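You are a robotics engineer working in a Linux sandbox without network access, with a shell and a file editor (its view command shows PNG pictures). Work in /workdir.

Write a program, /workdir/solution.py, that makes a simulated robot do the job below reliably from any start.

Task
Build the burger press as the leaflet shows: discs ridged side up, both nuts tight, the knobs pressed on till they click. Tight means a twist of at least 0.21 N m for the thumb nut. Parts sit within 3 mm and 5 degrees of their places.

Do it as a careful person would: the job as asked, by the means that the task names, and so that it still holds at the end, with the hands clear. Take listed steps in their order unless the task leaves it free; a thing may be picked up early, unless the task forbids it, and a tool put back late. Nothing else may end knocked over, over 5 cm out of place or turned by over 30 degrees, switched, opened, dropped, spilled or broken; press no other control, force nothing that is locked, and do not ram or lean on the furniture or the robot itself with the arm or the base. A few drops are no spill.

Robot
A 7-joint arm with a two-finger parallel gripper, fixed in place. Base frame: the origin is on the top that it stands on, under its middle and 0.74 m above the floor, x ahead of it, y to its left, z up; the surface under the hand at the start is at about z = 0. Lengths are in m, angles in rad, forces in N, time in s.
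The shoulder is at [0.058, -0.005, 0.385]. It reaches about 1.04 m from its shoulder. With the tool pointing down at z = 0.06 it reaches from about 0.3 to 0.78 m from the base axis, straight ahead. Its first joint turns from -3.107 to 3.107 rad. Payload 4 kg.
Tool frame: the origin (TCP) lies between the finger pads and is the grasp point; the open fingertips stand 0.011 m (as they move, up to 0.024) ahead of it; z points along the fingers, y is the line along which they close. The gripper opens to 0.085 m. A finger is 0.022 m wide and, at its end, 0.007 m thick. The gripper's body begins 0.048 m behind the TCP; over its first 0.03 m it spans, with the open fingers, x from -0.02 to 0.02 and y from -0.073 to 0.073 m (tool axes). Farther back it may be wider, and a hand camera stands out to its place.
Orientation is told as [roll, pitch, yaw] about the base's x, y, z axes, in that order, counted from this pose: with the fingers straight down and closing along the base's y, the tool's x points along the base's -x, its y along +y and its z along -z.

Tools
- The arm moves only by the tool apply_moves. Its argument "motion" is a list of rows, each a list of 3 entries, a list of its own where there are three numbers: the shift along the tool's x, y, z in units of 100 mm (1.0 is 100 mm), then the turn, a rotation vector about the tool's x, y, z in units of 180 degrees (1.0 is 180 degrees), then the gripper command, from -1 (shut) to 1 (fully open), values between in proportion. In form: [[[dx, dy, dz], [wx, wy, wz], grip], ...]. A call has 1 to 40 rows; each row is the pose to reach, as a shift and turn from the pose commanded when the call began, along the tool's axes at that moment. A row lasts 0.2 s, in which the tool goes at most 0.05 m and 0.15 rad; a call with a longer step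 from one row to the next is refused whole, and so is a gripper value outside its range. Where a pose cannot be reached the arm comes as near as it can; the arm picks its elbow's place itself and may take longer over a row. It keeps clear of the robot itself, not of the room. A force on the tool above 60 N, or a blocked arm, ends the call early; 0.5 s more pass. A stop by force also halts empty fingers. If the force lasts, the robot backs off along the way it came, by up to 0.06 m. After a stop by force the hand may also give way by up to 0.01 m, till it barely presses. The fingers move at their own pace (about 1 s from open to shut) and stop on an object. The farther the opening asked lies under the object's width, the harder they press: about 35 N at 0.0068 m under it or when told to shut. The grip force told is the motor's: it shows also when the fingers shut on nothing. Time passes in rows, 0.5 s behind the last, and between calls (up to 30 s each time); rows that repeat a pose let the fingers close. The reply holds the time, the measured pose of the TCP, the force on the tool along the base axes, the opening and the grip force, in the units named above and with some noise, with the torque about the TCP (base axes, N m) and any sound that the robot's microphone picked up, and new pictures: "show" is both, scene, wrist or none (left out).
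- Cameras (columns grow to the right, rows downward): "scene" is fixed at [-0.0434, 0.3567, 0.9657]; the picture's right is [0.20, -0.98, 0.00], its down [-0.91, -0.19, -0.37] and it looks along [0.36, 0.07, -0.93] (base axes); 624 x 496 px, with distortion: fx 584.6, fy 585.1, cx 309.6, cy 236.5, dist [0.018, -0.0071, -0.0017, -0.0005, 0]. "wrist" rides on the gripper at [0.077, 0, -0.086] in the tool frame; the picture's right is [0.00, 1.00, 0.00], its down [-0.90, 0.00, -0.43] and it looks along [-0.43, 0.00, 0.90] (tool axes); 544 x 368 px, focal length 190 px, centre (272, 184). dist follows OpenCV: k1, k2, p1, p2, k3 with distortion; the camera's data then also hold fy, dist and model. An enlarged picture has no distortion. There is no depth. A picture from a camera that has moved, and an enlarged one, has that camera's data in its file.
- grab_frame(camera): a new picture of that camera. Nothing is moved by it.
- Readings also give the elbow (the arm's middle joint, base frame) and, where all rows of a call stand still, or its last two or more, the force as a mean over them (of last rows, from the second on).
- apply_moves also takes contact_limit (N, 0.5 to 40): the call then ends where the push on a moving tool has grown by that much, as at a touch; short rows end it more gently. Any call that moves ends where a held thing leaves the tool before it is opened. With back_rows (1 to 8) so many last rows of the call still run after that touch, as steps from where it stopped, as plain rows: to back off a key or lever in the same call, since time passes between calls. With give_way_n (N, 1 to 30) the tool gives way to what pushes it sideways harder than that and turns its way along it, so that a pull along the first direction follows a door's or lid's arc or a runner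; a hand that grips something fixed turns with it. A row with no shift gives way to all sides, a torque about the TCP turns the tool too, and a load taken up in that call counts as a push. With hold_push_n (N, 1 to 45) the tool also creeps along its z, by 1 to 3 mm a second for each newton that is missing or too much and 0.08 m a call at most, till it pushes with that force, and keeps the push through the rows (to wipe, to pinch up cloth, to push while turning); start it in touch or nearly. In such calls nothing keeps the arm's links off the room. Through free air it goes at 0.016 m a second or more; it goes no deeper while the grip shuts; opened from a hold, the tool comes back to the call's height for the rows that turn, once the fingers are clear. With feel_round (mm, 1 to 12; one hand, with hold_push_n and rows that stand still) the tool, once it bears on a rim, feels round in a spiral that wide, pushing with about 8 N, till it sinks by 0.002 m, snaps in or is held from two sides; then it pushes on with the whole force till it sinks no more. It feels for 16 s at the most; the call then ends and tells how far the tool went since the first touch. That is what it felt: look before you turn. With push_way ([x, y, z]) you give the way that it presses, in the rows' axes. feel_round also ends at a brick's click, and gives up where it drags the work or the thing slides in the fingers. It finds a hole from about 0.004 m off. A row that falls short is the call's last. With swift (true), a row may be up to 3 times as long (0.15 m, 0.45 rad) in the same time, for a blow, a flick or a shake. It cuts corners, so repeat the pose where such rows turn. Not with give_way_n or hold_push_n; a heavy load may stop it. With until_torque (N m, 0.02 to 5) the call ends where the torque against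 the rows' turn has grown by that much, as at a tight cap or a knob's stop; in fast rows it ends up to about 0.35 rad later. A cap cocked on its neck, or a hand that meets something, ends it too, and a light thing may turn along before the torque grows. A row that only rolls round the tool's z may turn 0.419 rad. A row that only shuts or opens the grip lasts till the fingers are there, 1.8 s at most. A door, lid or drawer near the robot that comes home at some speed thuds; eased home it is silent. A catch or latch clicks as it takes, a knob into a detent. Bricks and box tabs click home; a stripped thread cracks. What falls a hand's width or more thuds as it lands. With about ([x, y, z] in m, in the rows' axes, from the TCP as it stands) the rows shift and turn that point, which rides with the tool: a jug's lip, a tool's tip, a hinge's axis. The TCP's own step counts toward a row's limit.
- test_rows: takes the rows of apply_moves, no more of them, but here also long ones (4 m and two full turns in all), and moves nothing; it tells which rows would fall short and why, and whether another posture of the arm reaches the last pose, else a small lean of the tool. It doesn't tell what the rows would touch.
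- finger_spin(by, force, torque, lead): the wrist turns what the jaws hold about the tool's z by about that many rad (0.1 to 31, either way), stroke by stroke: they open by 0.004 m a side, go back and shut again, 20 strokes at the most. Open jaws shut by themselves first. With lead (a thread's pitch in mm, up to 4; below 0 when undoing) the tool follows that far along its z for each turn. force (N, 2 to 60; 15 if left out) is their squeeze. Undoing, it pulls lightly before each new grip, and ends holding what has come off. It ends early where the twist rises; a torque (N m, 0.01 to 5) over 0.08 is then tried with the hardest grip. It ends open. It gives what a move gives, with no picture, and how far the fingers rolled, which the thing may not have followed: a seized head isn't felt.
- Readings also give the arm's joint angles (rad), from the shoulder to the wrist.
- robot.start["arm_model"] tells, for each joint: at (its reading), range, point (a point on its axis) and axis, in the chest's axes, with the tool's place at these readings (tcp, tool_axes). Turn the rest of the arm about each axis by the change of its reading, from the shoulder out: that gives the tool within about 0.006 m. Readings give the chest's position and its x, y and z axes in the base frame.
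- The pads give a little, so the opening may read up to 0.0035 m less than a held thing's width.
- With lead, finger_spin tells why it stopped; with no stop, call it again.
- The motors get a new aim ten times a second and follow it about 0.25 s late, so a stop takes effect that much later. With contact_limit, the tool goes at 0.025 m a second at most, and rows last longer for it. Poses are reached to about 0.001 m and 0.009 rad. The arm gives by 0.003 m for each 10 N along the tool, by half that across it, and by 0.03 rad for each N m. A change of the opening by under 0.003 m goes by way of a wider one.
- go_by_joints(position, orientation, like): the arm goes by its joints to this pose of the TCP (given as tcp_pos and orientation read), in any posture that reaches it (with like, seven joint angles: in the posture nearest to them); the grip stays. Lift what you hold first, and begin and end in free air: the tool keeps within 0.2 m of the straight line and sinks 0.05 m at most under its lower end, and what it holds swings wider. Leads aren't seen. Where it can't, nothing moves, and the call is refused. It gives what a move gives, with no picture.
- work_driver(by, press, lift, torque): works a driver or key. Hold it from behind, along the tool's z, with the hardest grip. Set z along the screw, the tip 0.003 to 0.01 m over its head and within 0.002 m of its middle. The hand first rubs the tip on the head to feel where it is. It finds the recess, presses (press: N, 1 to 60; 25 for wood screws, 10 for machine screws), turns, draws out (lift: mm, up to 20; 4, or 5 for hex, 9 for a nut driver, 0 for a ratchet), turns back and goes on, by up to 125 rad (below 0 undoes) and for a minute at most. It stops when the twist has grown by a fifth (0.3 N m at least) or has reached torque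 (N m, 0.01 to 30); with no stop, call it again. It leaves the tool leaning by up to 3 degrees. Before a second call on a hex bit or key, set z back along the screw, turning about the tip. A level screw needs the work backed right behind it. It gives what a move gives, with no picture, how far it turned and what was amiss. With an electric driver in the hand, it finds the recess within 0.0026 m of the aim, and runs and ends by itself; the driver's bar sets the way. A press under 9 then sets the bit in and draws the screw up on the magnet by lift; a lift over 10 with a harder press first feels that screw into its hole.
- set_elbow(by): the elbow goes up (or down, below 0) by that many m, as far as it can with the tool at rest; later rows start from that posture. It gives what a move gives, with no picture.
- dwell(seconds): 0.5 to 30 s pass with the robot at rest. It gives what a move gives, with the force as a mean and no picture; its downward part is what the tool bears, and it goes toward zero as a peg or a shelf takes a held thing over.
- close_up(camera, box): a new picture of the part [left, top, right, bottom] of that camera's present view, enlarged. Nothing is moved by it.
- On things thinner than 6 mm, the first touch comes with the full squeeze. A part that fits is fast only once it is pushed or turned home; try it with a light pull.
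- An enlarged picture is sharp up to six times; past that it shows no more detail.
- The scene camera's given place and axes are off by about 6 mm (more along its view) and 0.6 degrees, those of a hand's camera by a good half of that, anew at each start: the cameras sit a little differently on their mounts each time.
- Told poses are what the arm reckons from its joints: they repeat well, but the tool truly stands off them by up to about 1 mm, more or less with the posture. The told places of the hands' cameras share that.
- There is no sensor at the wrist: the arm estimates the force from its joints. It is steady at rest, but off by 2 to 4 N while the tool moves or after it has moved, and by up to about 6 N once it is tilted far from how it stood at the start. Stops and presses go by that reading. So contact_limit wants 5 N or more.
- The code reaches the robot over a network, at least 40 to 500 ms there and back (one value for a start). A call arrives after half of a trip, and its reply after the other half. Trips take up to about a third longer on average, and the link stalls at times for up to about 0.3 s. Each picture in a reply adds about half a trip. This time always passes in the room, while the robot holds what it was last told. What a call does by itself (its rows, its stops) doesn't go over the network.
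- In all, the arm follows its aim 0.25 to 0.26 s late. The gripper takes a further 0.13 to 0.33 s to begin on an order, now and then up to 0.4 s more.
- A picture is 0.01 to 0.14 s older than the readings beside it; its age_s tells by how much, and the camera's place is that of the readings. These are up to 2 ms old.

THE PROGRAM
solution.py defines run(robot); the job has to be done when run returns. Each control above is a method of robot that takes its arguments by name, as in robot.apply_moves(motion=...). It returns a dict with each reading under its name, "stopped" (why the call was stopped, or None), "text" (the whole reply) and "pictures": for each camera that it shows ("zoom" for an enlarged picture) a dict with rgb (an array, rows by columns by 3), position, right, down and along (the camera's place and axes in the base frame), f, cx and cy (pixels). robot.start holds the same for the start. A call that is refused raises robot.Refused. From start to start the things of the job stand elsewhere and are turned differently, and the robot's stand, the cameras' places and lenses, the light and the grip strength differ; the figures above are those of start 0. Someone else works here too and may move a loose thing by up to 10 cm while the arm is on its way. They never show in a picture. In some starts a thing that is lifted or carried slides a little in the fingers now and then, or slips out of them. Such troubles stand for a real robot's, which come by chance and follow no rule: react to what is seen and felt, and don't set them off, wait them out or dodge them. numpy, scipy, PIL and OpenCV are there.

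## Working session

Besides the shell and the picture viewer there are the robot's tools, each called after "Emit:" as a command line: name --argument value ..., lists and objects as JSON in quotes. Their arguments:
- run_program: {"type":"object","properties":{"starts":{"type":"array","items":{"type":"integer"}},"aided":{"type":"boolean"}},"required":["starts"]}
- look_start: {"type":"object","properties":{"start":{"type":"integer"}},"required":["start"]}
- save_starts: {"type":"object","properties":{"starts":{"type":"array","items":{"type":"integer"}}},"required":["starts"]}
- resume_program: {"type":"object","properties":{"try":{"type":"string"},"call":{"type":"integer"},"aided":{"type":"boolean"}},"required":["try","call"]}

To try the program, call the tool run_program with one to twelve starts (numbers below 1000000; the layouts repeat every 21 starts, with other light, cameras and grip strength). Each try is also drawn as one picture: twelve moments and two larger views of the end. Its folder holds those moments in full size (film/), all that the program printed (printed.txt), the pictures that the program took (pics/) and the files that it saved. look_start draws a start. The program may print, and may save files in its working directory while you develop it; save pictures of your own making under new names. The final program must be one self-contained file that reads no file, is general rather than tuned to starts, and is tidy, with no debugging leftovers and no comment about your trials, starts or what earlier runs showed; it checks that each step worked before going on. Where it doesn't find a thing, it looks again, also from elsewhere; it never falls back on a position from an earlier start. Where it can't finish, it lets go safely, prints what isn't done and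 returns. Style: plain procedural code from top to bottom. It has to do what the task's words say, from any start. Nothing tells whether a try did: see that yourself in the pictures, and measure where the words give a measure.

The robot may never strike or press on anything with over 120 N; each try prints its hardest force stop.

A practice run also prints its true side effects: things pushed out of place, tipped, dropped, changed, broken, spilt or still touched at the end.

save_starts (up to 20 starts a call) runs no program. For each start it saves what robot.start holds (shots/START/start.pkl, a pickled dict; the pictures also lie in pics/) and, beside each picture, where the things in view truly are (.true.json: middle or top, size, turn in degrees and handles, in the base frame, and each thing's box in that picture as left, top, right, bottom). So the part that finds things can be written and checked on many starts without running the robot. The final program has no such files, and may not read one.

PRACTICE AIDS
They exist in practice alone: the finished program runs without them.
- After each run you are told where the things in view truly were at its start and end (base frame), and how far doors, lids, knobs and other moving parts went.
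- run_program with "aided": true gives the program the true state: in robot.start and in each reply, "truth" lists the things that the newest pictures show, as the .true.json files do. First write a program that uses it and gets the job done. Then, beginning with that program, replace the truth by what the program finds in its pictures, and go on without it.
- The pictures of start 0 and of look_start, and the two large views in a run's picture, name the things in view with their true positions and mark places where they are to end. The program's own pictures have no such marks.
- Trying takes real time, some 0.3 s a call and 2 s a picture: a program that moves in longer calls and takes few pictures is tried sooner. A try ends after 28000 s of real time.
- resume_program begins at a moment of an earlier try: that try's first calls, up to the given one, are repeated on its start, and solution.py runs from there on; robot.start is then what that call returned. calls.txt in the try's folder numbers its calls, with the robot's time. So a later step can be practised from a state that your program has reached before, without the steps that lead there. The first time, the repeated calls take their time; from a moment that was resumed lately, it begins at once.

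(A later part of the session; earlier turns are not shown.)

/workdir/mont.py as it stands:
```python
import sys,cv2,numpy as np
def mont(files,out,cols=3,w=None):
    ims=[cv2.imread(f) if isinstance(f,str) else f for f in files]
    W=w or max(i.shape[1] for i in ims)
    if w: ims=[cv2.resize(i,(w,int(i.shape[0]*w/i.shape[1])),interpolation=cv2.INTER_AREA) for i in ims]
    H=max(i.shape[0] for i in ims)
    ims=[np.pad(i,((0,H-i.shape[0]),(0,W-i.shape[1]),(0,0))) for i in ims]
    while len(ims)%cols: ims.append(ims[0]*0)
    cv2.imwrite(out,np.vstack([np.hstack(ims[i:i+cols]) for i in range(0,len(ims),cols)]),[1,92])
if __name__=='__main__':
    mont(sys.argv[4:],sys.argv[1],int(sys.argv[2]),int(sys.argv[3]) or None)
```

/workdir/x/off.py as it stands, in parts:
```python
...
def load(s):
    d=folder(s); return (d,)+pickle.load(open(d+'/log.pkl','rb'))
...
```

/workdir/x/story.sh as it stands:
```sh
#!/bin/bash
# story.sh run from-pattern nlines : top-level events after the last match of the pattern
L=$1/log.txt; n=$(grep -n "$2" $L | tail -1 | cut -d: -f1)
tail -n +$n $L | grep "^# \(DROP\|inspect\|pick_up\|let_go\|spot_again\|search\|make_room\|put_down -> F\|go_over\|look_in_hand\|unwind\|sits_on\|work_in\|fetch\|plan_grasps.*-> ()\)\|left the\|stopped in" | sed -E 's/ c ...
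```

Emit:
run_program --starts '[41,42,43,44,48,50,53,55,56,59,60]' --aided true

```text
start 41: the program ran to its end; ended at 2134 s after 1243 calls; force stops 0; side effects: none; picture: runs/026_start41/film.png
truly, at the start (base frame, m): press base middle [0.378, -0.031, 0.051], turned -45.0 degrees; ridged disc middle [0.412, 0.094, 0.006], turned 110.0 degrees; mould ring middle [0.19, 0.228, 0.026], turned -57.0 degrees; press punch middle [0.25, 0.341, 0.058], turned -154.0 degrees; spacer sleeve middle [0.446, -0.357, 0.024], turned -167.0 degrees; ridged disc middle [0.245, 0.077, 0.014], turned -34.0 degrees; mould ring middle [0.335, 0.202, 0.026], turned 161.0 degrees; press punch middle [0.218, -0.031, 0.05], turned -128.0 degrees; spacer sleeve middle [0.504, -0.001, 0.024], turned -168.0 degrees; press bridge middle [0.772, -0.256, 0.017], turned -32.0 degrees; thumb nut middle [0.682, -0.362, 0.009], turned 39.0 degrees; punch knob middle [0.561, -0.234, 0.023], turned -26.0 degrees; thumb nut middle [0.609, -0.144, 0.017], turned 100.0 degrees; punch knob middle [0.715, -0.319, 0.015], turned -148.0 degrees; press parts board middle [0.62, -0.2, 0.009], turned -45.0 degrees
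truly, at the end (base frame, m): press base middle [0.404, -0.01, 0.051], turned -27.0 degrees; mould ring middle [0.444, -0.019, 0.038], turned -173.0 degrees; press punch middle [0.447, -0.013, 0.085], turned 115.0 degrees; spacer sleeve middle [0.493, -0.056, 0.044], turned 15.0 degrees; mould ring middle [0.368, 0.01, 0.038], turned 134.0 degrees; press punch middle [0.37, 0.016, 0.085], turned -100.0 degrees; spacer sleeve middle [0.315, 0.035, 0.044], turned 67.0 degrees; press bridge middle [0.409, 0.0, 0.074], turned -20.0 degrees; thumb nut middle [0.315, 0.036, 0.089], turned 31.0 degrees; punch knob middle [0.344, -0.147, 0.015], turned -34.0 degrees; thumb nut middle [0.493, -0.055, 0.089], turned 15.0 degrees; punch knob middle [0.715, -0.319, 0.015], turned -148.0 degrees; mould board middle [0.235, 0.192, 0.004], turned -45.0 degrees; pump stand middle [0.387, 0.422, 0.05], turned -45.0 degrees; press leaflet middle [0.636, 0.148, 0.133], turned -44.0 degrees
Not done: knob, knob

start 42: the program ran to its end; ended at 1554 s after 1079 calls; force stops 0; side effects: none; picture: runs/026_start42/film.png
truly, at the start (base frame, m): press base middle [0.252, 0.51, 0.051], turned -90.0 degrees; ridged disc middle [0.129, 0.633, 0.006], turned -141.0 degrees; mould ring middle [0.373, 0.524, 0.018], turned -67.0 degrees; press punch middle [0.381, 0.71, 0.058], turned 179.0 degrees; spacer sleeve middle [0.302, 0.093, 0.032], turned 139.0 degrees; ridged disc middle [0.138, 0.538, 0.006], turned -7.0 degrees; mould ring middle [0.397, 0.636, 0.018], turned -10.0 degrees; press punch middle [0.317, 0.818, 0.058], turned 97.0 degrees; spacer sleeve middle [0.366, 0.448, 0.024], turned 72.0 degrees; press bridge middle [0.387, 0.22, 0.024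], turned -90.0 degrees; thumb nut middle [0.239, 0.343, 0.017], turned 70.0 degrees; punch knob middle [0.54, 0.252, 0.015], turned -142.0 degrees; thumb nut middle [0.342, 0.225, 0.017], turned -179.0 degrees; punch knob middle [0.25, 0.107, 0.023], turned -134.0 degrees; press parts board middle [0.297, 0.22, 0.009], turned -90.0 degrees; press leaflet middle [0.56, 0.519, 0.133], turned -89.0 degrees
truly, at the end (base frame, m): press base middle [0.252, 0.51, 0.051], turned -90.0 degrees; mould ring middle [0.252, 0.47, 0.038], turned -29.0 degrees; press punch middle [0.251, 0.552, 0.082], turned 165.0 degrees; mould ring middle [0.252, 0.551, 0.038], turned 43.0 degrees; press punch middle [0.252, 0.47, 0.082], turned 107.0 degrees; spacer sleeve middle [0.252, 0.411, 0.044], turned -108.0 degrees; press bridge middle [0.252, 0.51, 0.074], turned -90.0 degrees; thumb nut middle [0.252, 0.41, 0.089], turned 69.0 degrees; punch knob middle [0.252, 0.47, 0.135], turned -156.0 degrees; thumb nut middle [0.252, 0.61, 0.089], turned -147.0 degrees; punch knob middle [0.251, 0.552, 0.135], turned -46.0 degrees; mould board middle [0.302, 0.77, 0.004], turned -90.0 degrees; press leaflet middle [0.56, 0.519, 0.133], turned -89.0 degrees; press parts board middle [0.297, 0.22, 0.009], turned -90.0 degrees
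The burger press is built.

start 43: the program ran to its end; ended at 1221 s after 771 calls; force stops 0; side effects: none; picture: runs/026_start43/film.png
truly, at the start (base frame, m): press base middle [0.449, -0.036, 0.051], turned -124.0 degrees; ridged disc middle [0.441, 0.136, 0.006], turned 15.0 degrees; mould ring middle [0.286, 0.015, 0.023], turned 175.0 degrees; spacer sleeve middle [0.496, -0.347, 0.024], turned -99.0 degrees; ridged disc middle [0.222, -0.068, 0.006], turned 3.0 degrees; mould ring middle [0.303, 0.124, 0.026], turned -45.0 degrees; press punch middle [0.301, 0.244, 0.058], turned -163.0 degrees; spacer sleeve middle [0.337, -0.151, 0.024], turned -176.0 degrees; press bridge middle [0.701, -0.132, 0.021], turned -131.0 degrees; thumb nut middle [0.701, -0.313, 0.017], turned 38.0 degrees; punch knob middle [0.646, -0.385, 0.023], turned 92.0 degrees; thumb nut middle [0.748, -0.335, 0.017], turned -163.0 degrees; punch knob middle [0.419, -0.248, 0.015], turned 24.0 degrees; press parts board middle [0.671, -0.25, 0.009], turned -42.0 degrees; press leaflet middle [0.634, 0.167, 0.133], turned -45.0 degrees
truly, at the end (base frame, m): press base middle [0.448, -0.036, 0.051], turned -124.0 degrees; mould ring middle [0.472, -0.002, 0.038], turned -83.0 degrees; press punch middle [0.472, -0.002, 0.082], turned -35.0 degrees; spacer sleeve middle [0.504, 0.047, 0.044], turned -9.0 degrees; mould ring middle [0.426, -0.07, 0.038], turned 65.0 degrees; press punch middle [0.427, -0.07, 0.082], turned -114.0 degrees; spacer sleeve middle [0.393, -0.119, 0.044], turned -32.0 degrees; press bridge middle [0.449, -0.036, 0.074], turned -124.0 degrees; thumb nut middle [0.393, -0.119, 0.089], turned 97.0 degrees; punch knob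 middle [0.472, -0.002, 0.135], turned -157.0 degrees; thumb nut middle [0.504, 0.047, 0.089], turned -88.0 degrees; punch knob middle [0.427, -0.07, 0.135], turned 108.0 degrees; press leaflet middle [0.634, 0.167, 0.133], turned -45.0 degrees; mould board middle [0.27, 0.157, 0.004], turned -45.0 degrees; press parts board middle [0.672, -0.25, 0.009], turned -42.0 degrees
The burger press is built.

start 44: the program ran to its end; ended at 503 s after 451 calls; force stops 0; side effects: none; picture: runs/026_start44/film.png
truly, at the start (base frame, m): press base middle [0.39, -0.033, 0.051], turned -50.0 degrees; ridged disc middle [0.468, 0.084, 0.006], turned 126.0 degrees; mould ring middle [0.272, 0.15, 0.026], turned 156.0 degrees; press punch middle [0.238, 0.302, 0.058], turned -65.0 degrees; spacer sleeve middle [0.723, -0.012, 0.024], turned 102.0 degrees; ridged disc middle [0.241, -0.051, 0.006], turned -40.0 degrees; mould ring middle [0.326, -0.163, 0.018], turned 133.0 degrees; press punch middle [0.331, 0.223, 0.058], turned -45.0 degrees; spacer sleeve middle [0.585, -0.138, 0.032], turned -144.0 degrees; press bridge middle [0.724, -0.119, 0.014], turned -130.0 degrees; thumb nut middle [0.566, -0.015, 0.009], turned -148.0 degrees; punch knob middle [0.735, -0.047, 0.015], turned 43.0 degrees; thumb nut middle [0.753, -0.281, 0.014], turned -134.0 degrees; punch knob middle [0.505, -0.421, 0.015], turned -94.0 degrees; press leaflet middle [0.585, 0.203, 0.133], turned -45.0 degrees; mould board middle [0.235, 0.192, 0.004], turned -45.0 degrees
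truly, at the end (base frame, m): press base middle [0.39, -0.033, 0.051], turned -50.0 degrees; mould ring middle [0.417, -0.065, 0.038], turned 88.0 degrees; press punch middle [0.418, -0.065, 0.082], turned 180.0 degrees; spacer sleeve middle [0.723, -0.012, 0.024], turned 102.0 degrees; spacer sleeve middle [0.585, -0.138, 0.032], turned -144.0 degrees; press bridge middle [0.724, -0.119, 0.014], turned -130.0 degrees; thumb nut middle [0.566, -0.015, 0.009], turned -148.0 degrees; punch knob middle [0.735, -0.047, 0.015], turned 43.0 degrees; thumb nut middle [0.753, -0.281, 0.014], turned -134.0 degrees; punch knob middle [0.505, -0.421, 0.015], turned -94.0 degrees
Not done: punch, sleeve, sleeve, bridge, nut, nut, knob, knob

start 48: the program ran to its end; ended at 952 s after 781 calls; force stops 0; side effects: none; picture: runs/026_start48/film.png
truly, at the start (base frame, m): press base middle [0.326, 0.129, 0.051], turned 90.0 degrees; ridged disc middle [0.212, 0.142, 0.006], turned -68.0 degrees; mould ring middle [-0.014, 0.295, 0.026], turned 141.0 degrees; press punch middle [0.005, 0.404, 0.058], turned -167.0 degrees; spacer sleeve middle [0.543, 0.255, 0.032], turned -177.0 degrees; ridged disc middle [0.438, 0.064, 0.006], turned 178.0 degrees; mould ring middle [0.096, 0.295, 0.026], turned 145.0 degrees; press punch middle [0.22, 0.377, 0.05], turned 139.0 degrees; spacer sleeve middle [0.494, 0.048, 0.024], turned 176.0 degrees; press bridge middle [0.543, 0.401, 0.022], turned -178.0 degrees; thumb nut middle [0.715, 0.039, 0.009], turned 98.0 degrees; punch knob middle [0.626, 0.302, 0.023], turned 39.0 degrees; thumb nut middle [0.731, 0.404, 0.017], turned 139.0 degrees; punch knob middle [0.82, 0.238, 0.015], turned -116.0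 degrees; pump stand middle [0.025, 0.572, 0.05], turned 0.0 degrees; press leaflet middle [0.35, 0.554, 0.133], turned 2.0 degrees
truly, at the end (base frame, m): press base middle [0.326, 0.129, 0.051], turned 90.0 degrees; ridged disc middle [0.325, 0.087, 0.026], turned 11.0 degrees; mould ring middle [0.325, 0.087, 0.038], turned 162.0 degrees; press punch middle [0.005, 0.404, 0.058], turned -167.0 degrees; spacer sleeve middle [0.543, 0.255, 0.032], turned -177.0 degrees; ridged disc middle [0.325, 0.17, 0.026], turned 75.0 degrees; press punch middle [0.22, 0.377, 0.05], turned 139.0 degrees; spacer sleeve middle [0.494, 0.048, 0.024], turned 176.0 degrees; press bridge middle [0.543, 0.401, 0.022], turned -178.0 degrees; thumb nut middle [0.715, 0.039, 0.009], turned 98.0 degrees; punch knob middle [0.626, 0.302, 0.023], turned 39.0 degrees; thumb nut middle [0.731, 0.404, 0.017], turned 139.0 degrees; punch knob middle [0.82, 0.238, 0.015], turned -116.0 degrees; press parts board middle [0.63, 0.297, 0.009], turned 0.0 degrees
Not done: ring, punch, punch, sleeve, sleeve, bridge, nut, nut, knob, knob

start 50: the program ran to its end; ended at 1742 s after 976 calls; force stops 0; side effects: none; picture: runs/026_start50/film.png
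truly, at the start (base frame, m): press base middle [0.539, 0.182, 0.051], turned -135.0 degrees; ridged disc middle [0.727, 0.427, 0.014], turned -135.0 degrees; mould ring middle [0.908, 0.334, 0.024], turned 37.0 degrees; press punch middle [0.648, 0.324, 0.058], turned -22.0 degrees; spacer sleeve middle [0.395, -0.103, 0.032], turned 66.0 degrees; ridged disc middle [0.507, 0.299, 0.006], turned 159.0 degrees; mould ring middle [0.403, 0.242, 0.018], turned 124.0 degrees; press punch middle [0.742, 0.218, 0.058], turned 51.0 degrees; spacer sleeve middle [0.351, 0.061, 0.032], turned 162.0 degrees; press bridge middle [0.268, -0.171, 0.011], turned -47.0 degrees; thumb nut middle [0.464, 0.025, 0.017], turned -50.0 degrees; punch knob middle [0.272, 0.029, 0.023], turned 158.0 degrees; thumb nut middle [0.444, -0.16, 0.017], turned 29.0 degrees; punch knob middle [0.323, -0.024, 0.023], turned 121.0 degrees; press parts board middle [0.367, -0.057, 0.009], turned -128.0 degrees
truly, at the end (base frame, m): press base middle [0.539, 0.182, 0.051], turned -135.0 degrees; mould ring middle [0.568, 0.212, 0.038], turned 38.0 degrees; press punch middle [0.51, 0.153, 0.082], turned -1.0 degrees; spacer sleeve middle [0.61, 0.253, 0.044], turned 48.0 degrees; mould ring middle [0.51, 0.153, 0.038], turned 127.0 degrees; press punch middle [0.569, 0.211, 0.082], turned 154.0 degrees; spacer sleeve middle [0.468, 0.112, 0.044], turned -125.0 degrees; press bridge middle [0.538, 0.183, 0.074], turned 45.0 degrees; thumb nut middle [0.61, 0.253, 0.089], turned 67.0 degrees; punch knob middle [0.51, 0.153, 0.135], turned 151.0 degrees; thumb nut middle [0.468, 0.112, 0.089], turned 61.0 degrees; punch knob middle [0.569, 0.211, 0.135], turned 170.0 degrees; press leaflet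 middle [0.769, -0.019, 0.133], turned -135.0 degrees; mould board middle [0.758, 0.331, 0.004], turned -135.0 degrees; press parts board middle [0.366, -0.057, 0.009], turned -128.0 degrees
The burger press is built.

start 53: the program ran to its end; ended at 3135 s after 1950 calls; force stops 0; side effects: none; picture: runs/026_start53/film.png
truly, at the start (base frame, m): press base middle [0.381, 0.035, 0.051], turned -135.0 degrees; ridged disc middle [0.585, 0.286, 0.014], turned -135.0 degrees; mould ring middle [0.649, 0.222, 0.026], turned -135.0 degrees; press punch middle [0.751, 0.188, 0.058], turned 138.0 degrees; spacer sleeve middle [0.159, -0.314, 0.032], turned 43.0 degrees; ridged disc middle [0.416, 0.236, 0.006], turned -120.0 degrees; mould ring middle [0.527, 0.169, 0.026], turned -154.0 degrees; press punch middle [0.594, 0.1, 0.058], turned -169.0 degrees; spacer sleeve middle [0.299, -0.1, 0.032], turned 70.0 degrees; press bridge middle [0.474, -0.03, 0.006], turned -124.0 degrees; thumb nut middle [0.129, -0.279, 0.017], turned 151.0 degrees; punch knob middle [0.156, -0.1, 0.023], turned -84.0 degrees; thumb nut middle [0.236, -0.258, 0.017], turned 169.0 degrees; punch knob middle [0.377, -0.307, 0.015], turned -70.0 degrees; press leaflet middle [0.627, -0.173, 0.133], turned -134.0 degrees; press parts board middle [0.223, -0.195, 0.009], turned -135.0 degrees
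truly, at the end (base frame, m): press base middle [0.381, 0.035, 0.051], turned -135.0 degrees; mould ring middle [0.41, 0.065, 0.038], turned -105.0 degrees; press punch middle [0.352, 0.007, 0.082], turned 162.0 degrees; spacer sleeve middle [0.31, -0.034, 0.044], turned 7.0 degrees; mould ring middle [0.351, 0.006, 0.038], turned -138.0 degrees; press punch middle [0.41, 0.065, 0.082], turned -129.0 degrees; spacer sleeve middle [0.317, -0.083, 0.026], turned 79.0 degrees; press bridge middle [0.474, -0.03, 0.006], turned -124.0 degrees; thumb nut middle [0.129, -0.279, 0.017], turned 151.0 degrees; punch knob middle [0.156, -0.1, 0.023], turned -84.0 degrees; thumb nut middle [0.236, -0.258, 0.017], turned 169.0 degrees; punch knob middle [0.377, -0.307, 0.015], turned -70.0 degrees; press leaflet middle [0.627, -0.173, 0.133], turned -134.0 degrees
Not done: sleeve, bridge, nut, nut, knob, knob

start 55: the program ran to its end; ended at 1393 s after 795 calls; force stops 0; side effects: none; picture: runs/026_start55/film.png
truly, at the start (base frame, m): press base middle [0.391, 0.027, 0.051], turned -132.0 degrees; ridged disc middle [0.53, -0.036, 0.006], turned -14.0 degrees; mould ring middle [0.657, 0.21, 0.026], turned -141.0 degrees; press punch middle [0.73, 0.155, 0.058], turned 112.0 degrees; spacer sleeve middle [0.284, 0.073, 0.024], turned -157.0 degrees; ridged disc middle [0.52, 0.221, 0.014], turned -135.0 degrees; mould ring middle [0.584, 0.157, 0.026], turned -135.0 degrees; press punch middle [0.646, 0.083, 0.058], turned -1.0 degrees; spacer sleeve middle [0.408, -0.136, 0.024], turned 82.0 degrees; press bridge middle [0.225, -0.328, 0.022], turned 27.0 degrees; thumb nut middle [0.148, -0.072, 0.012], turned 89.0 degrees; punch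 knob middle [0.219, -0.033, 0.023], turned -115.0 degrees; thumb nut middle [0.077, -0.297, 0.009], turned 172.0 degrees; punch knob middle [0.165, -0.173, 0.023], turned -160.0 degrees; press parts board middle [0.224, -0.196, 0.009], turned -135.0 degrees; press leaflet middle [0.627, -0.16, 0.133], turned -135.0 degrees
truly, at the end (base frame, m): press base middle [0.391, 0.027, 0.051], turned -132.0 degrees; mould ring middle [0.419, 0.058, 0.038], turned -99.0 degrees; press punch middle [0.418, 0.058, 0.082], turned -156.0 degrees; mould ring middle [0.363, -0.003, 0.038], turned -110.0 degrees; press punch middle [0.364, -0.003, 0.082], turned 34.0 degrees; press bridge middle [0.39, 0.027, 0.074], turned -132.0 degrees; thumb nut middle [0.457, 0.102, 0.089], turned -156.0 degrees; punch knob middle [0.364, -0.003, 0.135], turned -102.0 degrees; thumb nut middle [0.324, -0.047, 0.089], turned -151.0 degrees; punch knob middle [0.418, 0.058, 0.135], turned -20.0 degrees; press leaflet middle [0.627, -0.16, 0.133], turned -135.0 degrees; mould board middle [0.617, 0.189, 0.004], turned -135.0 degrees; press parts board middle [0.224, -0.196, 0.009], turned -135.0 degrees
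The burger press is built.

start 56: the program ran to its end; ended at 1575 s after 936 calls; force stops 0; side effects: none; picture: runs/026_start56/film.png
truly, at the start (base frame, m): press base middle [0.365, 0.27, 0.051], turned -90.0 degrees; ridged disc middle [0.017, 0.426, 0.011], turned -90.0 degrees; mould ring middle [0.24, 0.183, 0.023], turned 33.0 degrees; press punch middle [0.103, 0.403, 0.058], turned 75.0 degrees; spacer sleeve middle [0.425, 0.092, 0.024], turned -104.0 degrees; ridged disc middle [0.269, 0.422, 0.006], turned 83.0 degrees; mould ring middle [0.221, 0.294, 0.026], turned -103.0 degrees; press punch middle [0.176, 0.392, 0.058], turned 0.0 degrees; spacer sleeve middle [0.773, 0.315, 0.032], turned -136.0 degrees; press bridge middle [0.628, 0.389, 0.023], turned 177.0 degrees; thumb nut middle [0.849, 0.204, 0.009], turned -102.0 degrees; punch knob middle [0.707, 0.282, 0.023], turned 20.0 degrees; thumb nut middle [0.542, 0.172, 0.013], turned 162.0 degrees; punch knob middle [0.659, 0.076, 0.015], turned -79.0 degrees; press parts board middle [0.68, 0.297, 0.009], turned 0.0 degrees
truly, at the end (base frame, m): press base middle [0.365, 0.27, 0.051], turned -90.0 degrees; mould ring middle [0.365, 0.312, 0.038], turned 26.0 degrees; press punch middle [0.364, 0.311, 0.082], turned -29.0 degrees; mould ring middle [0.365, 0.23, 0.038], turned -16.0 degrees; press punch middle [0.365, 0.23, 0.082], turned 19.0 degrees; press bridge middle [0.365, 0.271, 0.074], turned -90.0 degrees; thumb nut middle [0.365, 0.17, 0.089], turned -7.0 degrees; punch knob middle [0.364, 0.311, 0.135], turned 81.0 degrees; thumb nut middle [0.365, 0.37, 0.089], turned -24.0 degrees; punch knob middle [0.365, 0.23, 0.135], turned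 0.0 degrees; press leaflet middle [0.383, 0.566, 0.133], turned 1.0 degrees; mould board middle [0.13, 0.302, 0.004], turned 0.0 degrees; press parts board middle [0.68, 0.297, 0.009], turned 0.0 degrees
Not done: a nut is down, but not felt to be tight

start 59: the program ran to its end; ended at 1968 s after 1104 calls; force stops 0; side effects: none; picture: runs/026_start59/film.png
truly, at the start (base frame, m): press base middle [0.403, 0.17, 0.051], turned 98.0 degrees; ridged disc middle [0.029, 0.291, 0.013], turned -139.0 degrees; mould ring middle [0.156, 0.325, 0.026], turned -133.0 degrees; press punch middle [0.04, 0.402, 0.058], turned 160.0 degrees; spacer sleeve middle [0.504, 0.23, 0.01], turned 85.0 degrees; ridged disc middle [0.249, 0.295, 0.01], turned 172.0 degrees; mould ring middle [0.271, 0.383, 0.018], turned 108.0 degrees; press punch middle [0.363, 0.384, 0.05], turned -51.0 degrees; spacer sleeve middle [0.714, 0.185, 0.032], turned 10.0 degrees; press bridge middle [0.71, 0.361, 0.014], turned 89.0 degrees; thumb nut middle [0.644, 0.446, 0.009], turned 48.0 degrees; punch knob middle [0.677, 0.123, 0.015], turned 173.0 degrees; thumb nut middle [0.55, 0.162, 0.013], turned 2.0 degrees; punch knob middle [0.789, 0.316, 0.023], turned 126.0 degrees; press parts board middle [0.68, 0.297, 0.009], turned 0.0 degrees
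truly, at the end (base frame, m): press base middle [0.403, 0.17, 0.051], turned 98.0 degrees; mould ring middle [0.409, 0.13, 0.038], turned -105.0 degrees; press punch middle [0.398, 0.211, 0.082], turned 169.0 degrees; mould ring middle [0.398, 0.211, 0.038], turned 147.0 degrees; press punch middle [0.409, 0.13, 0.082], turned -6.0 degrees; press bridge middle [0.403, 0.17, 0.074], turned 98.0 degrees; thumb nut middle [0.389, 0.269, 0.089], turned 87.0 degrees; punch knob middle [0.409, 0.13, 0.135], turned -107.0 degrees; thumb nut middle [0.417, 0.071, 0.089], turned -123.0 degrees; punch knob middle [0.398, 0.211, 0.135], turned 40.0 degrees; press leaflet middle [0.389, 0.562, 0.133], turned 0.0 degrees; mould board middle [0.13, 0.302, 0.004], turned 0.0 degrees; press parts board middle [0.68, 0.297, 0.009], turned 0.0 degrees
The burger press is built.

start 60: the program ran to its end; ended at 1273 s after 759 calls; force stops 0; side effects: none; picture: runs/026_start60/film.png
truly, at the start (base frame, m): press base middle [0.316, 0.077, 0.051], turned -53.0 degrees; ridged disc middle [0.585, 0.286, 0.014], turned -135.0 degrees; mould ring middle [0.672, 0.262, 0.026], turned 145.0 degrees; press punch middle [0.725, 0.151, 0.058], turned -82.0 degrees; spacer sleeve middle [0.088, -0.232, 0.032], turned -139.0 degrees; ridged disc middle [0.615, 0.105, 0.014], turned -22.0 degrees; mould ring middle [0.347, 0.3, 0.018], turned -57.0 degrees; press punch middle [0.541, 0.029, 0.05], turned -85.0 degrees; spacer sleeve middle [0.408, -0.069, 0.024], turned 136.0 degrees; press bridge middle [0.28, -0.317, 0.021], turned 24.0 degrees; punch knob middle [-0.029, -0.184, 0.015], turned -87.0 degrees; thumb nut middle [0.394, -0.135, 0.009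], turned 35.0 degrees; punch knob middle [0.139, -0.276, 0.023], turned 77.0 degrees; press leaflet middle [0.627, -0.16, 0.133], turned -135.0 degrees; mould board middle [0.617, 0.19, 0.004], turned -135.0 degrees
truly, at the end (base frame, m): press base middle [0.316, 0.077, 0.051], turned -53.0 degrees; mould ring middle [0.34, 0.044, 0.038], turned 119.0 degrees; press punch middle [0.341, 0.044, 0.082], turned 140.0 degrees; mould ring middle [0.291, 0.111, 0.038], turned -171.0 degrees; press punch middle [0.292, 0.111, 0.082], turned -138.0 degrees; press bridge middle [0.316, 0.077, 0.074], turned -53.0 degrees; thumb nut middle [0.375, -0.004, 0.089], turned 75.0 degrees; punch knob middle [0.292, 0.111, 0.135], turned 66.0 degrees; thumb nut middle [0.256, 0.157, 0.089], turned -180.0 degrees; punch knob middle [0.341, 0.044, 0.135], turned -144.0 degrees; press parts board middle [0.224, -0.196, 0.009], turned -135.0 degrees; mould board middle [0.617, 0.19, 0.004], turned -135.0 degrees
The burger press is built.
```

```bash
cd /workdir; for s in 41 42 43 44 48 50 53 55 56 59 60; do echo -n "$s: "; grep "^# DROP" runs/026_start$s/log.txt | awk '{printf "%s ",$3}'; grep -c "left the\|leaves" runs/026_start$s/log.txt; done; W=170 x/story.sh runs/026_start41 "CHECKPOINT sleeve" 44
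```

```text
41: flip ring sleeve bridge nut 0
42: flip disc ring punch sleeve bridge nut knob 0
43: flip disc ring knob 1
44: disc ring punch 0
48: disc ring 0
50: disc ring ring punch punch sleeve sleeve bridge nut 0
53: disc disc ring ring sleeve 0
55: flip ring punch sleeve bridge nut 0
56: ring ring punch sleeve nut 0
59: flip nut nut knob 0
60: ring ring punch sleeve nut knob 0
inspect sleeve<[526.9,-4.6,8.7] z[0.69,0.71,0.05]> -> True  v165
pick_up sleeve<[526.9,-4.6,8.7] z[0.69,0.71,0.05]> -> True  v166
look_in_hand -> True ('sleeve<[24.3,-0.0,26.8] z[-0.95,-0.00,-0.30]>' v167
look_in_hand -> True ('sleeve<[24.3,-0.0,26.7] z[-0.95,0.00,-0.30]>' v168
let_go 0.00 -> sleeve<[320.3,-187.2,3.3] z[0.16,0.30,0.93]>  v168
spot_again sleeve<[320.3,-187.2,3.3] z[0.16,0.30,0.93]> v170 -> <[321.3,-186.4,-4.0] z[-0.00,-0.00,1.0]>  v170
inspect sleeve<[320.1,-188.3,-0.1] z[-0.00,-0.00,1.0]> -> True  v172
pick_up sleeve<[320.1,-188.3,-0.1] z[-0.00,-0.00,1.0]> -> True  v173
look_in_hand -> True ('sleeve<[4.9,0.1,45.0] z[-0.17,-0.00,-0.98]>' v174
fetch sleeve -> True  v174
go_over sleeve <[307.5,39.7,20.0] z[0.0,0.0,1.0]> -> 5.76  v174
look_in_hand -> True ('sleeve<[4.7,0.1,45.3] z[-0.17,-0.00,-0.98]>' v175
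look_in_hand -> True ('sleeve<[4.8,0.0,45.3] z[-0.17,-0.00,-0.98]>' v177
look_in_hand -> True ('sleeve<[4.7,0.0,45.3] z[-0.17,-0.00,-0.98]>' v178
look_in_hand -> True ('sleeve<[4.8,0.0,45.3] z[-0.17,-0.00,-0.98]>' v179
look_in_hand -> True ('sleeve<[4.7,0.0,45.3] z[-0.17,-0.00,-0.98]>' v180
work_in <[308.0,40.2,20.0] z[0.0,0.0,1.0]> 5.76 -> True  v180
let_go -> sleeve<[308.1,39.4,19.5] z[-0.00,0.00,1.0]>  v180
sits_on sleeve<[308.1,39.4,19.5] z[-0.00,0.00,1.0]> <[308.0,40.2,20.0] z[0.0,0.0,1.0]> -> True  v181
inspect bridge<[771.7,-255.7,10.7] z[0.06,-0.07,0.99]> -> True  v183
pick_up bridge<[771.7,-255.7,10.7] z[0.06,-0.07,0.99]> -> True  v184
look_in_hand -> True ('bridge<[-2.4,-0.1,28.8] z[0.32,0.00,-0.94]>' v185
look_in_hand -> True ('bridge<[-1.9,-0.0,28.3] z[0.34,0.00,-0.93]>' v186
look_in_hand -> True ('bridge<[-1.8,0.0,28.1] z[0.34,0.00,-0.93]>' v187
let_go 0.00 -> bridge<[346.3,-249.8,0.0] z[0.0,-0.00,1.0]>  v187
inspect bridge<[346.4,-249.5,-0.3] z[-0.00,-0.00,1.0]> -> True  v189
pick_up bridge<[346.4,-249.5,-0.3] z[-0.00,-0.00,1.0]> -> True  v190
look_in_hand -> True ('bridge<[-0.4,0.0,26.5] z[0.00,-0.00,-1.0]>' v191
fetch bridge -> True  v191
DROP bridge [ 0.351 -0.00   0.185]
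spot_again bridge<[350.9,-2.7,0.0] z[0.0,0.0,1.0]> v193 -> <[272.1,-95.4,-0.6] z[0.01,0.01,1.0]>  v193
inspect bridge<[272.0,-95.4,-0.7] z[0.01,0.01,1.0]> -> True  v195
pick_up bridge<[272.0,-95.4,-0.7] z[0.01,0.01,1.0]> -> True  v196
look_in_hand -> True ('bridge<[1.2,-0.0,28.2] z[-0.16,-0.00,-0.98]>' v197
look_in_hand -> True ('bridge<[1.6,0.0,27.7] z[-0.16,-0.00,-0.98]>' v198
let_go 0.00 -> bridge<[301.2,-210.1,0.1] z[0.0,-0.00,1.0]>  v198
inspect bridge<[301.2,-209.9,-0.8] z[0.00,-0.00,1.0]> -> True  v200
pick_up bridge<[301.2,-209.9,-0.8] z[0.00,-0.00,1.0]> -> True  v201
look_in_hand -> True ('bridge<[0.0,-0.0,27.1] z[0.00,0.00,-1.0]>' v202
fetch bridge -> True  v202
go_over bridge <[378.5,-30.7,68.0] z[0.0,0.0,1.0]> -> 3.14  v202
look_in_hand -> True ('bridge<[-0.0,-0.0,27.0] z[0.00,0.00,-1.0]>' v203
look_in_hand -> True ('bridge<[0.1,-0.1,27.0] z[0.00,0.00,-1.0]>' v206
look_in_hand -> True ('bridge<[0.1,-0.0,26.9] z[0.00,0.00,-1.0]>' v207
```

View /workdir/runs/026_start41/film.png

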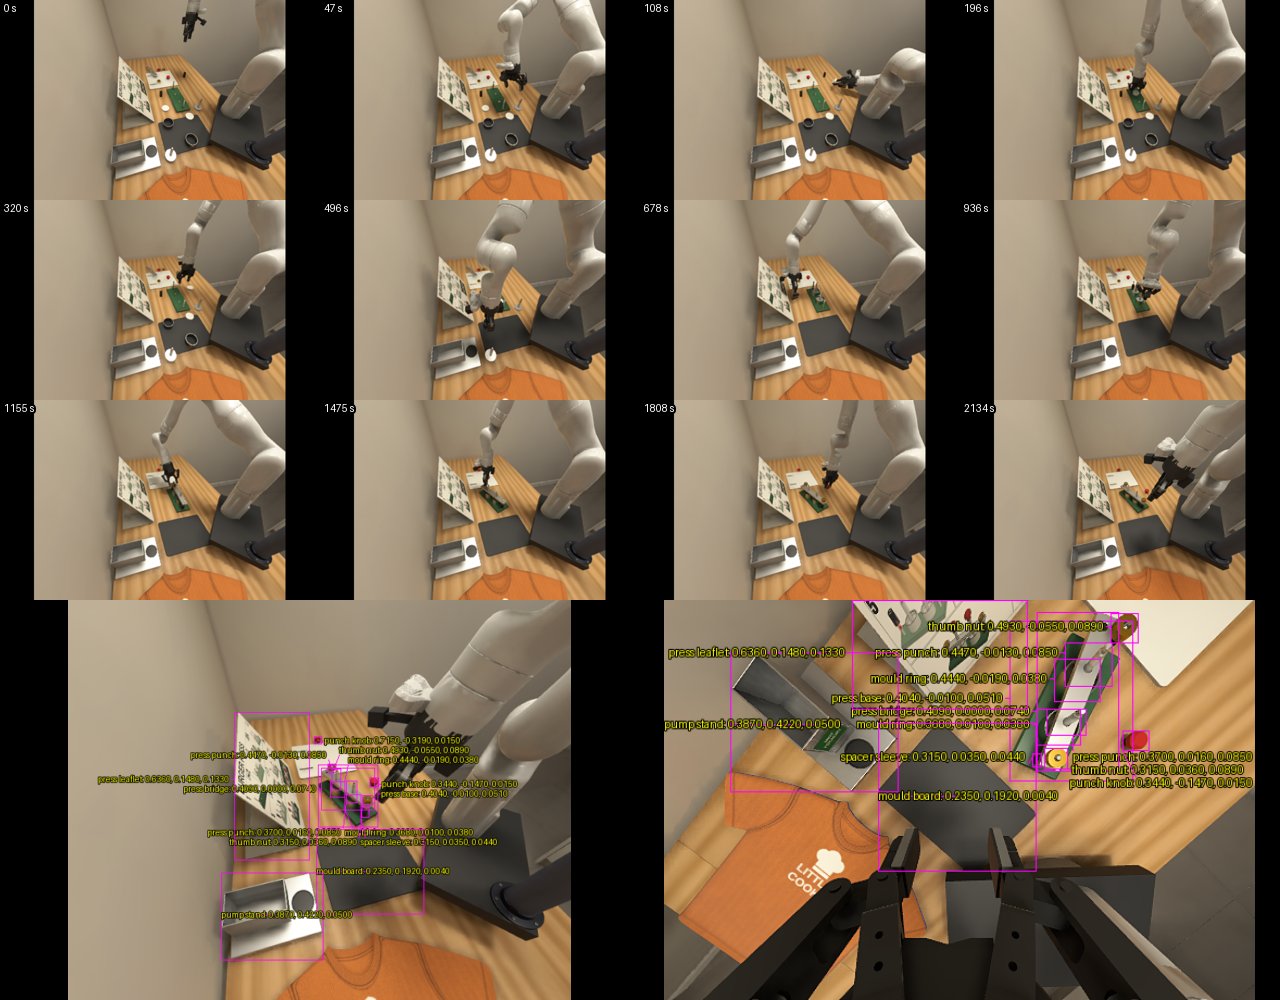

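```bash
cd /workdir && cat > x/track.py <<'E'
# track.py run name [from] : changes of the true pose by picture
import sys,glob,pickle
last=None
for f in sorted(glob.glob(sys.argv[1]+'/w*.pkl'))[int(sys.argv[3]) if len(sys.argv)>3 else 0:]:
    m=pickle.load(open(f,'rb')); t=[(t['centre'],t['yaw'],t['tilt']) for t in m['truth'] or [] if sys.argv[2] in t['name']]
    if t and t!=last: print(f[-8:-4],m['call'],t); last=t
E
python3 x/track.py runs/026_start41 "press base"; python3 x/track.py runs/026_start41 bridge 203; W=150 x/story.sh runs/026_start41 "CHECKPOINT bridge" 70 | grep -v "^look_in_hand -> True" | tail -n +10 | head -24
```

```text
w000 9 [([0.378, -0.031, 0.051], -45.0, 0)]
w226 784 [([0.404, -0.01, 0.051], -27.0, 0)]
w203 712 [([0.341, -0.047, 0.164], 24.0, 180)]
w206 716 [([0.378, -0.031, 0.143], -45.0, 180)]
w207 718 [([0.379, -0.031, 0.143], -45.0, 180)]
w208 720 [([0.378, -0.03, 0.143], -45.0, 180)]
w209 722 [([0.378, -0.03, 0.144], -45.0, 179)]
w210 726 [([0.378, -0.03, 0.074], -45.0, 180)]
w226 784 [([0.409, 0.001, 0.074], -20.0, 172)]
w244 842 [([0.409, 0.0, 0.074], -20.0, 172)]
w245 845 [([0.409, 0.0, 0.074], -20.0, 173)]
w246 849 [([0.409, 0.0, 0.074], -20.0, 180)]
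let_go -> bridge<[378.4,-30.5,68.1] z[0.00,-0.00,1.0]>  v209
sits_on bridge<[378.4,-30.5,68.1] z[0.00,-0.00,1.0]> <[378.5,-30.4,68.0] z[0.0,0.0,1.0]> -> True  v210
inspect nut<[609.3,-144.0,7.5] z[0.00,-0.00,1.0]> -> True  v212
pick_up nut<[609.3,-144.0,7.5] z[0.00,-0.00,1.0]> -> True  v213
fetch nut -> True  v214
DROP nut [ 0.428 -0.075  0.154]
spot_again nut<[421.4,-72.9,0.0] z[0.0,0.0,1.0]> v216 -> <[423.7,-59.4,93.8] z[0.70,-0.71,-0.01]>  v216
spot_again nut<[423.8,-59.8,94.0] z[0.70,-0.71,-0.00]> v219 -> <[400.8,-70.2,19.9] z[-0.44,-0.47,0.75]>  v219
inspect nut<[423.9,-60.1,94.7] z[0.70,-0.70,-0.00]> -> True  v222
pick_up nut<[423.9,-60.1,94.7] z[0.70,-0.70,-0.00]> -> True  v223
let_go 0.00 -> nut<[392.1,-290.2,1.3] z[-0.00,-0.00,1.0]>  v225
unwind -> None  v225
inspect nut<[392.4,-291.1,-0.1] z[-0.00,0.00,1.0]> -> True  v227
pick_up nut<[392.4,-291.1,-0.1] z[-0.00,0.00,1.0]> -> True  v228
fetch nut -> True  v229
go_over nut <[449.5,-101.1,80.0] z[0.0,0.0,1.0]> -> 3.14  v229
let_go 0.00 -> nut<[324.6,-179.8,0.1] z[-0.00,0.00,1.0]>  v232
inspect nut<[324.1,-180.1,-0.6] z[0.01,-0.00,1.0]> -> True  v237
pick_up nut<[324.1,-180.1,-0.6] z[0.01,-0.00,1.0]> -> True  v238
fetch nut -> True  v239
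go_over nut <[493.7,-54.6,80.0] z[0.0,0.0,1.0]> -> 3.14  v239
work_in <[493.1,-54.9,80.0] z[0.0,0.0,1.0]> 3.14 -> True  v243
let_go -> nut<[493.3,-55.1,79.8] z[-0.00,-0.0,1.0]>  v246
sits_on nut<[493.3,-55.1,79.8] z[-0.00,-0.0,1.0]> <[493.1,-54.9,80.0] z[0.0,0.0,1.0]> -> True  v247
```

```bash
cd /workdir && awk '/^\[76[0-9]\]|^\[77[0-9]\]|^\[78[0-5]\]|^\[75[6-9]\]/{p=1} /^\[786\]/{exit} p' runs/026_start41/log.txt | grep -v "^   fit" | sed -E 's/ T=[^ ]*//; s/ cpu [0-9.]*//' | cut -c1-250; python3 mont.py v/a.jpg 3 440 runs/026_start41/w21[69].png runs/026_start41/w22[2346].png
```

```text
[758] apply_ 8  t=1140.7 p=[0.3301,-0.0077,0.2111] o=[-0.005,0.0,-2.515] F=[1.1,-0.7,0.0] w=0.0853 g=0.2 q=[-0.4,0.3,-0.5,2.3,0.2,0.6,0.4]
[761] apply_ 14  t=1145.1 p=[0.3157,-0.0872,0.2106] o=[-0.002,-0.002,2.166] F=[0.7,0.0,-0.5] w=0.0853 g=0.1 q=[-0.3,0.3,0.0,2.3,-0.0,0.5,-0.6]
# inspect nut<[423.9,-60.1,94.7] z[0.707,-0.708,-0.002]> -> True  v222
# plan_grasps nut<[423.9,-60.1,94.7] z[0.707,-0.708,-0.002]> -> ((<[444.4,-75.2,109.0] z[-0.513,0.197,-0.836]> 0.043) (<[445.2,-76.8,106.7] z[-0.66,0.425,-0.619]> 0.043) (<[442.1,-78.3,111.1] z[-0.455,0.456,-0.765]> 0.043) ..12)  v222
[763] apply_ 1  t=1148.2 p=[0.3158,-0.0871,0.2105] o=[-0.002,0.0,2.159] F=[0.5,0.2,-0.9] w=0.0436 g=0.0 q=[-0.3,0.3,0.0,2.3,-0.0,0.5,-0.6]
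[765] apply_ 7  t=1150.9 p=[0.4693,-0.0842,0.1504] o=[0.311,-0.508,2.206] F=[0.3,0.3,0.1] w=0.0436 g=0.0 q=[-0.3,1.0,-0.0,1.3,-0.0,1.4,-0.6]
[767] apply_ 1  t=1152.6 p=[0.4584,-0.0802,0.1317] o=[0.299,-0.506,2.204] F=[0.9,0.1,0.5] w=0.0436 g=0.1 q=[-0.3,1.0,-0.0,1.4,-0.0,1.4,-0.6]
[768] apply_ 1 {'contact_limit': 9} t=1154.5 p=[0.4435,-0.0755,0.1082] o=[0.3,-0.507,2.213] F=[0.6,-0.1,0.8] w=0.0436 g=0.0 q=[-0.3,1.0,-0.0,1.4,-0.0,1.3,-0.6]
[769] apply_ 1  t=1156.6 p=[0.4438,-0.0757,0.1086] o=[0.299,-0.507,2.213] F=[0.6,0.1,1.2] w=0.0288 g=30.7 q=[-0.3,1.0,-0.0,1.4,-0.0,1.3,-0.6]
[770] apply_ 14 {'contact_limit': 12} t=1160.2 p=[0.4441,-0.0759,0.1681] o=[0.298,-0.504,2.213] F=[0.7,0.1,-0.6] w=0.0288 g=30.8 q=[-0.3,0.9,-0.1,1.4,-0.0,1.4,-0.6]
# lift_clear -> True  v223
# pick_up nut<[423.9,-60.1,94.7] z[0.707,-0.708,-0.002]> -> True  v223
# look_in_hand -> True ('nut<[-14.0,-0.1,24.9] z[0.874,0.006,-0.487]>', [0.81, 0.81, 0.8, 0.81, 0.8, 0.57]) v224
[773] apply_ 17  t=1165.7 p=[0.3824,-0.2757,0.0641] o=[0.021,1.058,2.108] F=[2.5,-2.5,-0.4] w=0.0288 g=30.3 q=[0.6,1.8,0.8,2.5,-0.3,-1.0,-1.6]
# look_in_hand -> True ('nut<[-13.9,-0.0,24.7] z[0.876,0.005,-0.482]>', [0.8, 0.8, 0.8, 0.76, 0.8, 0.53]) v225
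[775] apply_ 9 {'contact_limit': 10} t=1168.8 p=[0.3844,-0.2757,0.0293] o=[0.019,1.065,2.107] F=[1.7,-2.7,0.0] w=0.0288 g=30.6 q=[0.6,1.9,0.8,2.4,-0.4,-0.9,-1.6]
[776] apply_ 5 {'contact_limit': 7} t=1170.5 p=[0.3847,-0.2773,0.0254] o=[-0.002,1.063,2.088] F=[2.1,-2.0,3.6] w=0.0288 g=30.3 q=[0.6,1.9,0.8,2.4,-0.4,-0.9,-1.6]
[777] apply_ 1  t=1172.4 p=[0.3847,-0.2774,0.0253] o=[0.0,1.059,2.091] F=[1.7,-2.4,-0.1] w=0.0413 g=0.1 q=[0.6,1.9,0.8,2.4,-0.4,-0.9,-1.6]
[778] apply_ 4  t=1174.0 p=[0.3628,-0.2386,0.0479] o=[0.0,1.059,2.091] F=[1.8,-1.9,-0.7] w=0.0413 g=0.1 q=[0.7,1.8,0.7,2.5,-0.4,-0.9,-1.6]
# let_go 0.006 -> nut<[392.1,-290.2,1.3] z[-0.003,-0.007,1.0]>  v225
# put_down -> True  v225
# put_down -> True  v225
[779] set_el 0 {'by': 0.3} t=1176.5 p=[0.3632,-0.2389,0.0478] o=[0.0,1.059,2.087] F=[2.7,-2.7,-0.2] w=0.0413 g=0.0 q=[0.2,1.6,0.2,2.5,-0.8,-1.4,-0.9] out of reach, approached as far as the arm can: row 1
[780] apply_ 9  t=1181.3 p=[0.365,-0.2389,0.0618] o=[0.01,1.061,2.092] F=[1.2,-1.7,-0.8] w=0.0413 g=0.0 q=[-0.1,1.5,-0.1,2.5,-0.9,-1.7,-0.7] out of reach, approached as far as the arm can: row 1 (row 1: joint 4 at its end (1 is at the shoulder); shor
[781] go_by_ 0 {'position': [0.47993293293786027, -0.007505453630962637, 0.385], 'orientation': [0, 0, 3.123721574648198], 'like': [-0.017871078941594946, 0.3, 0, 1.6, 0, 1.25, 0]} t=1190.9 p=[0.48,-0.0074,0.3852] o=[-0.002,0.0,3.123] F=[0.2,-0.2,-0.
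# unwind -> None  v225
[783] apply_ 9  t=1193.9 p=[0.4066,-0.1574,0.1267] o=[0.004,0.002,2.428] F=[1.4,-0.2,-0.5] w=0.0413 g=0.1 q=[-0.3,0.6,0.1,2.1,-0.2,0.4,-0.1]
```

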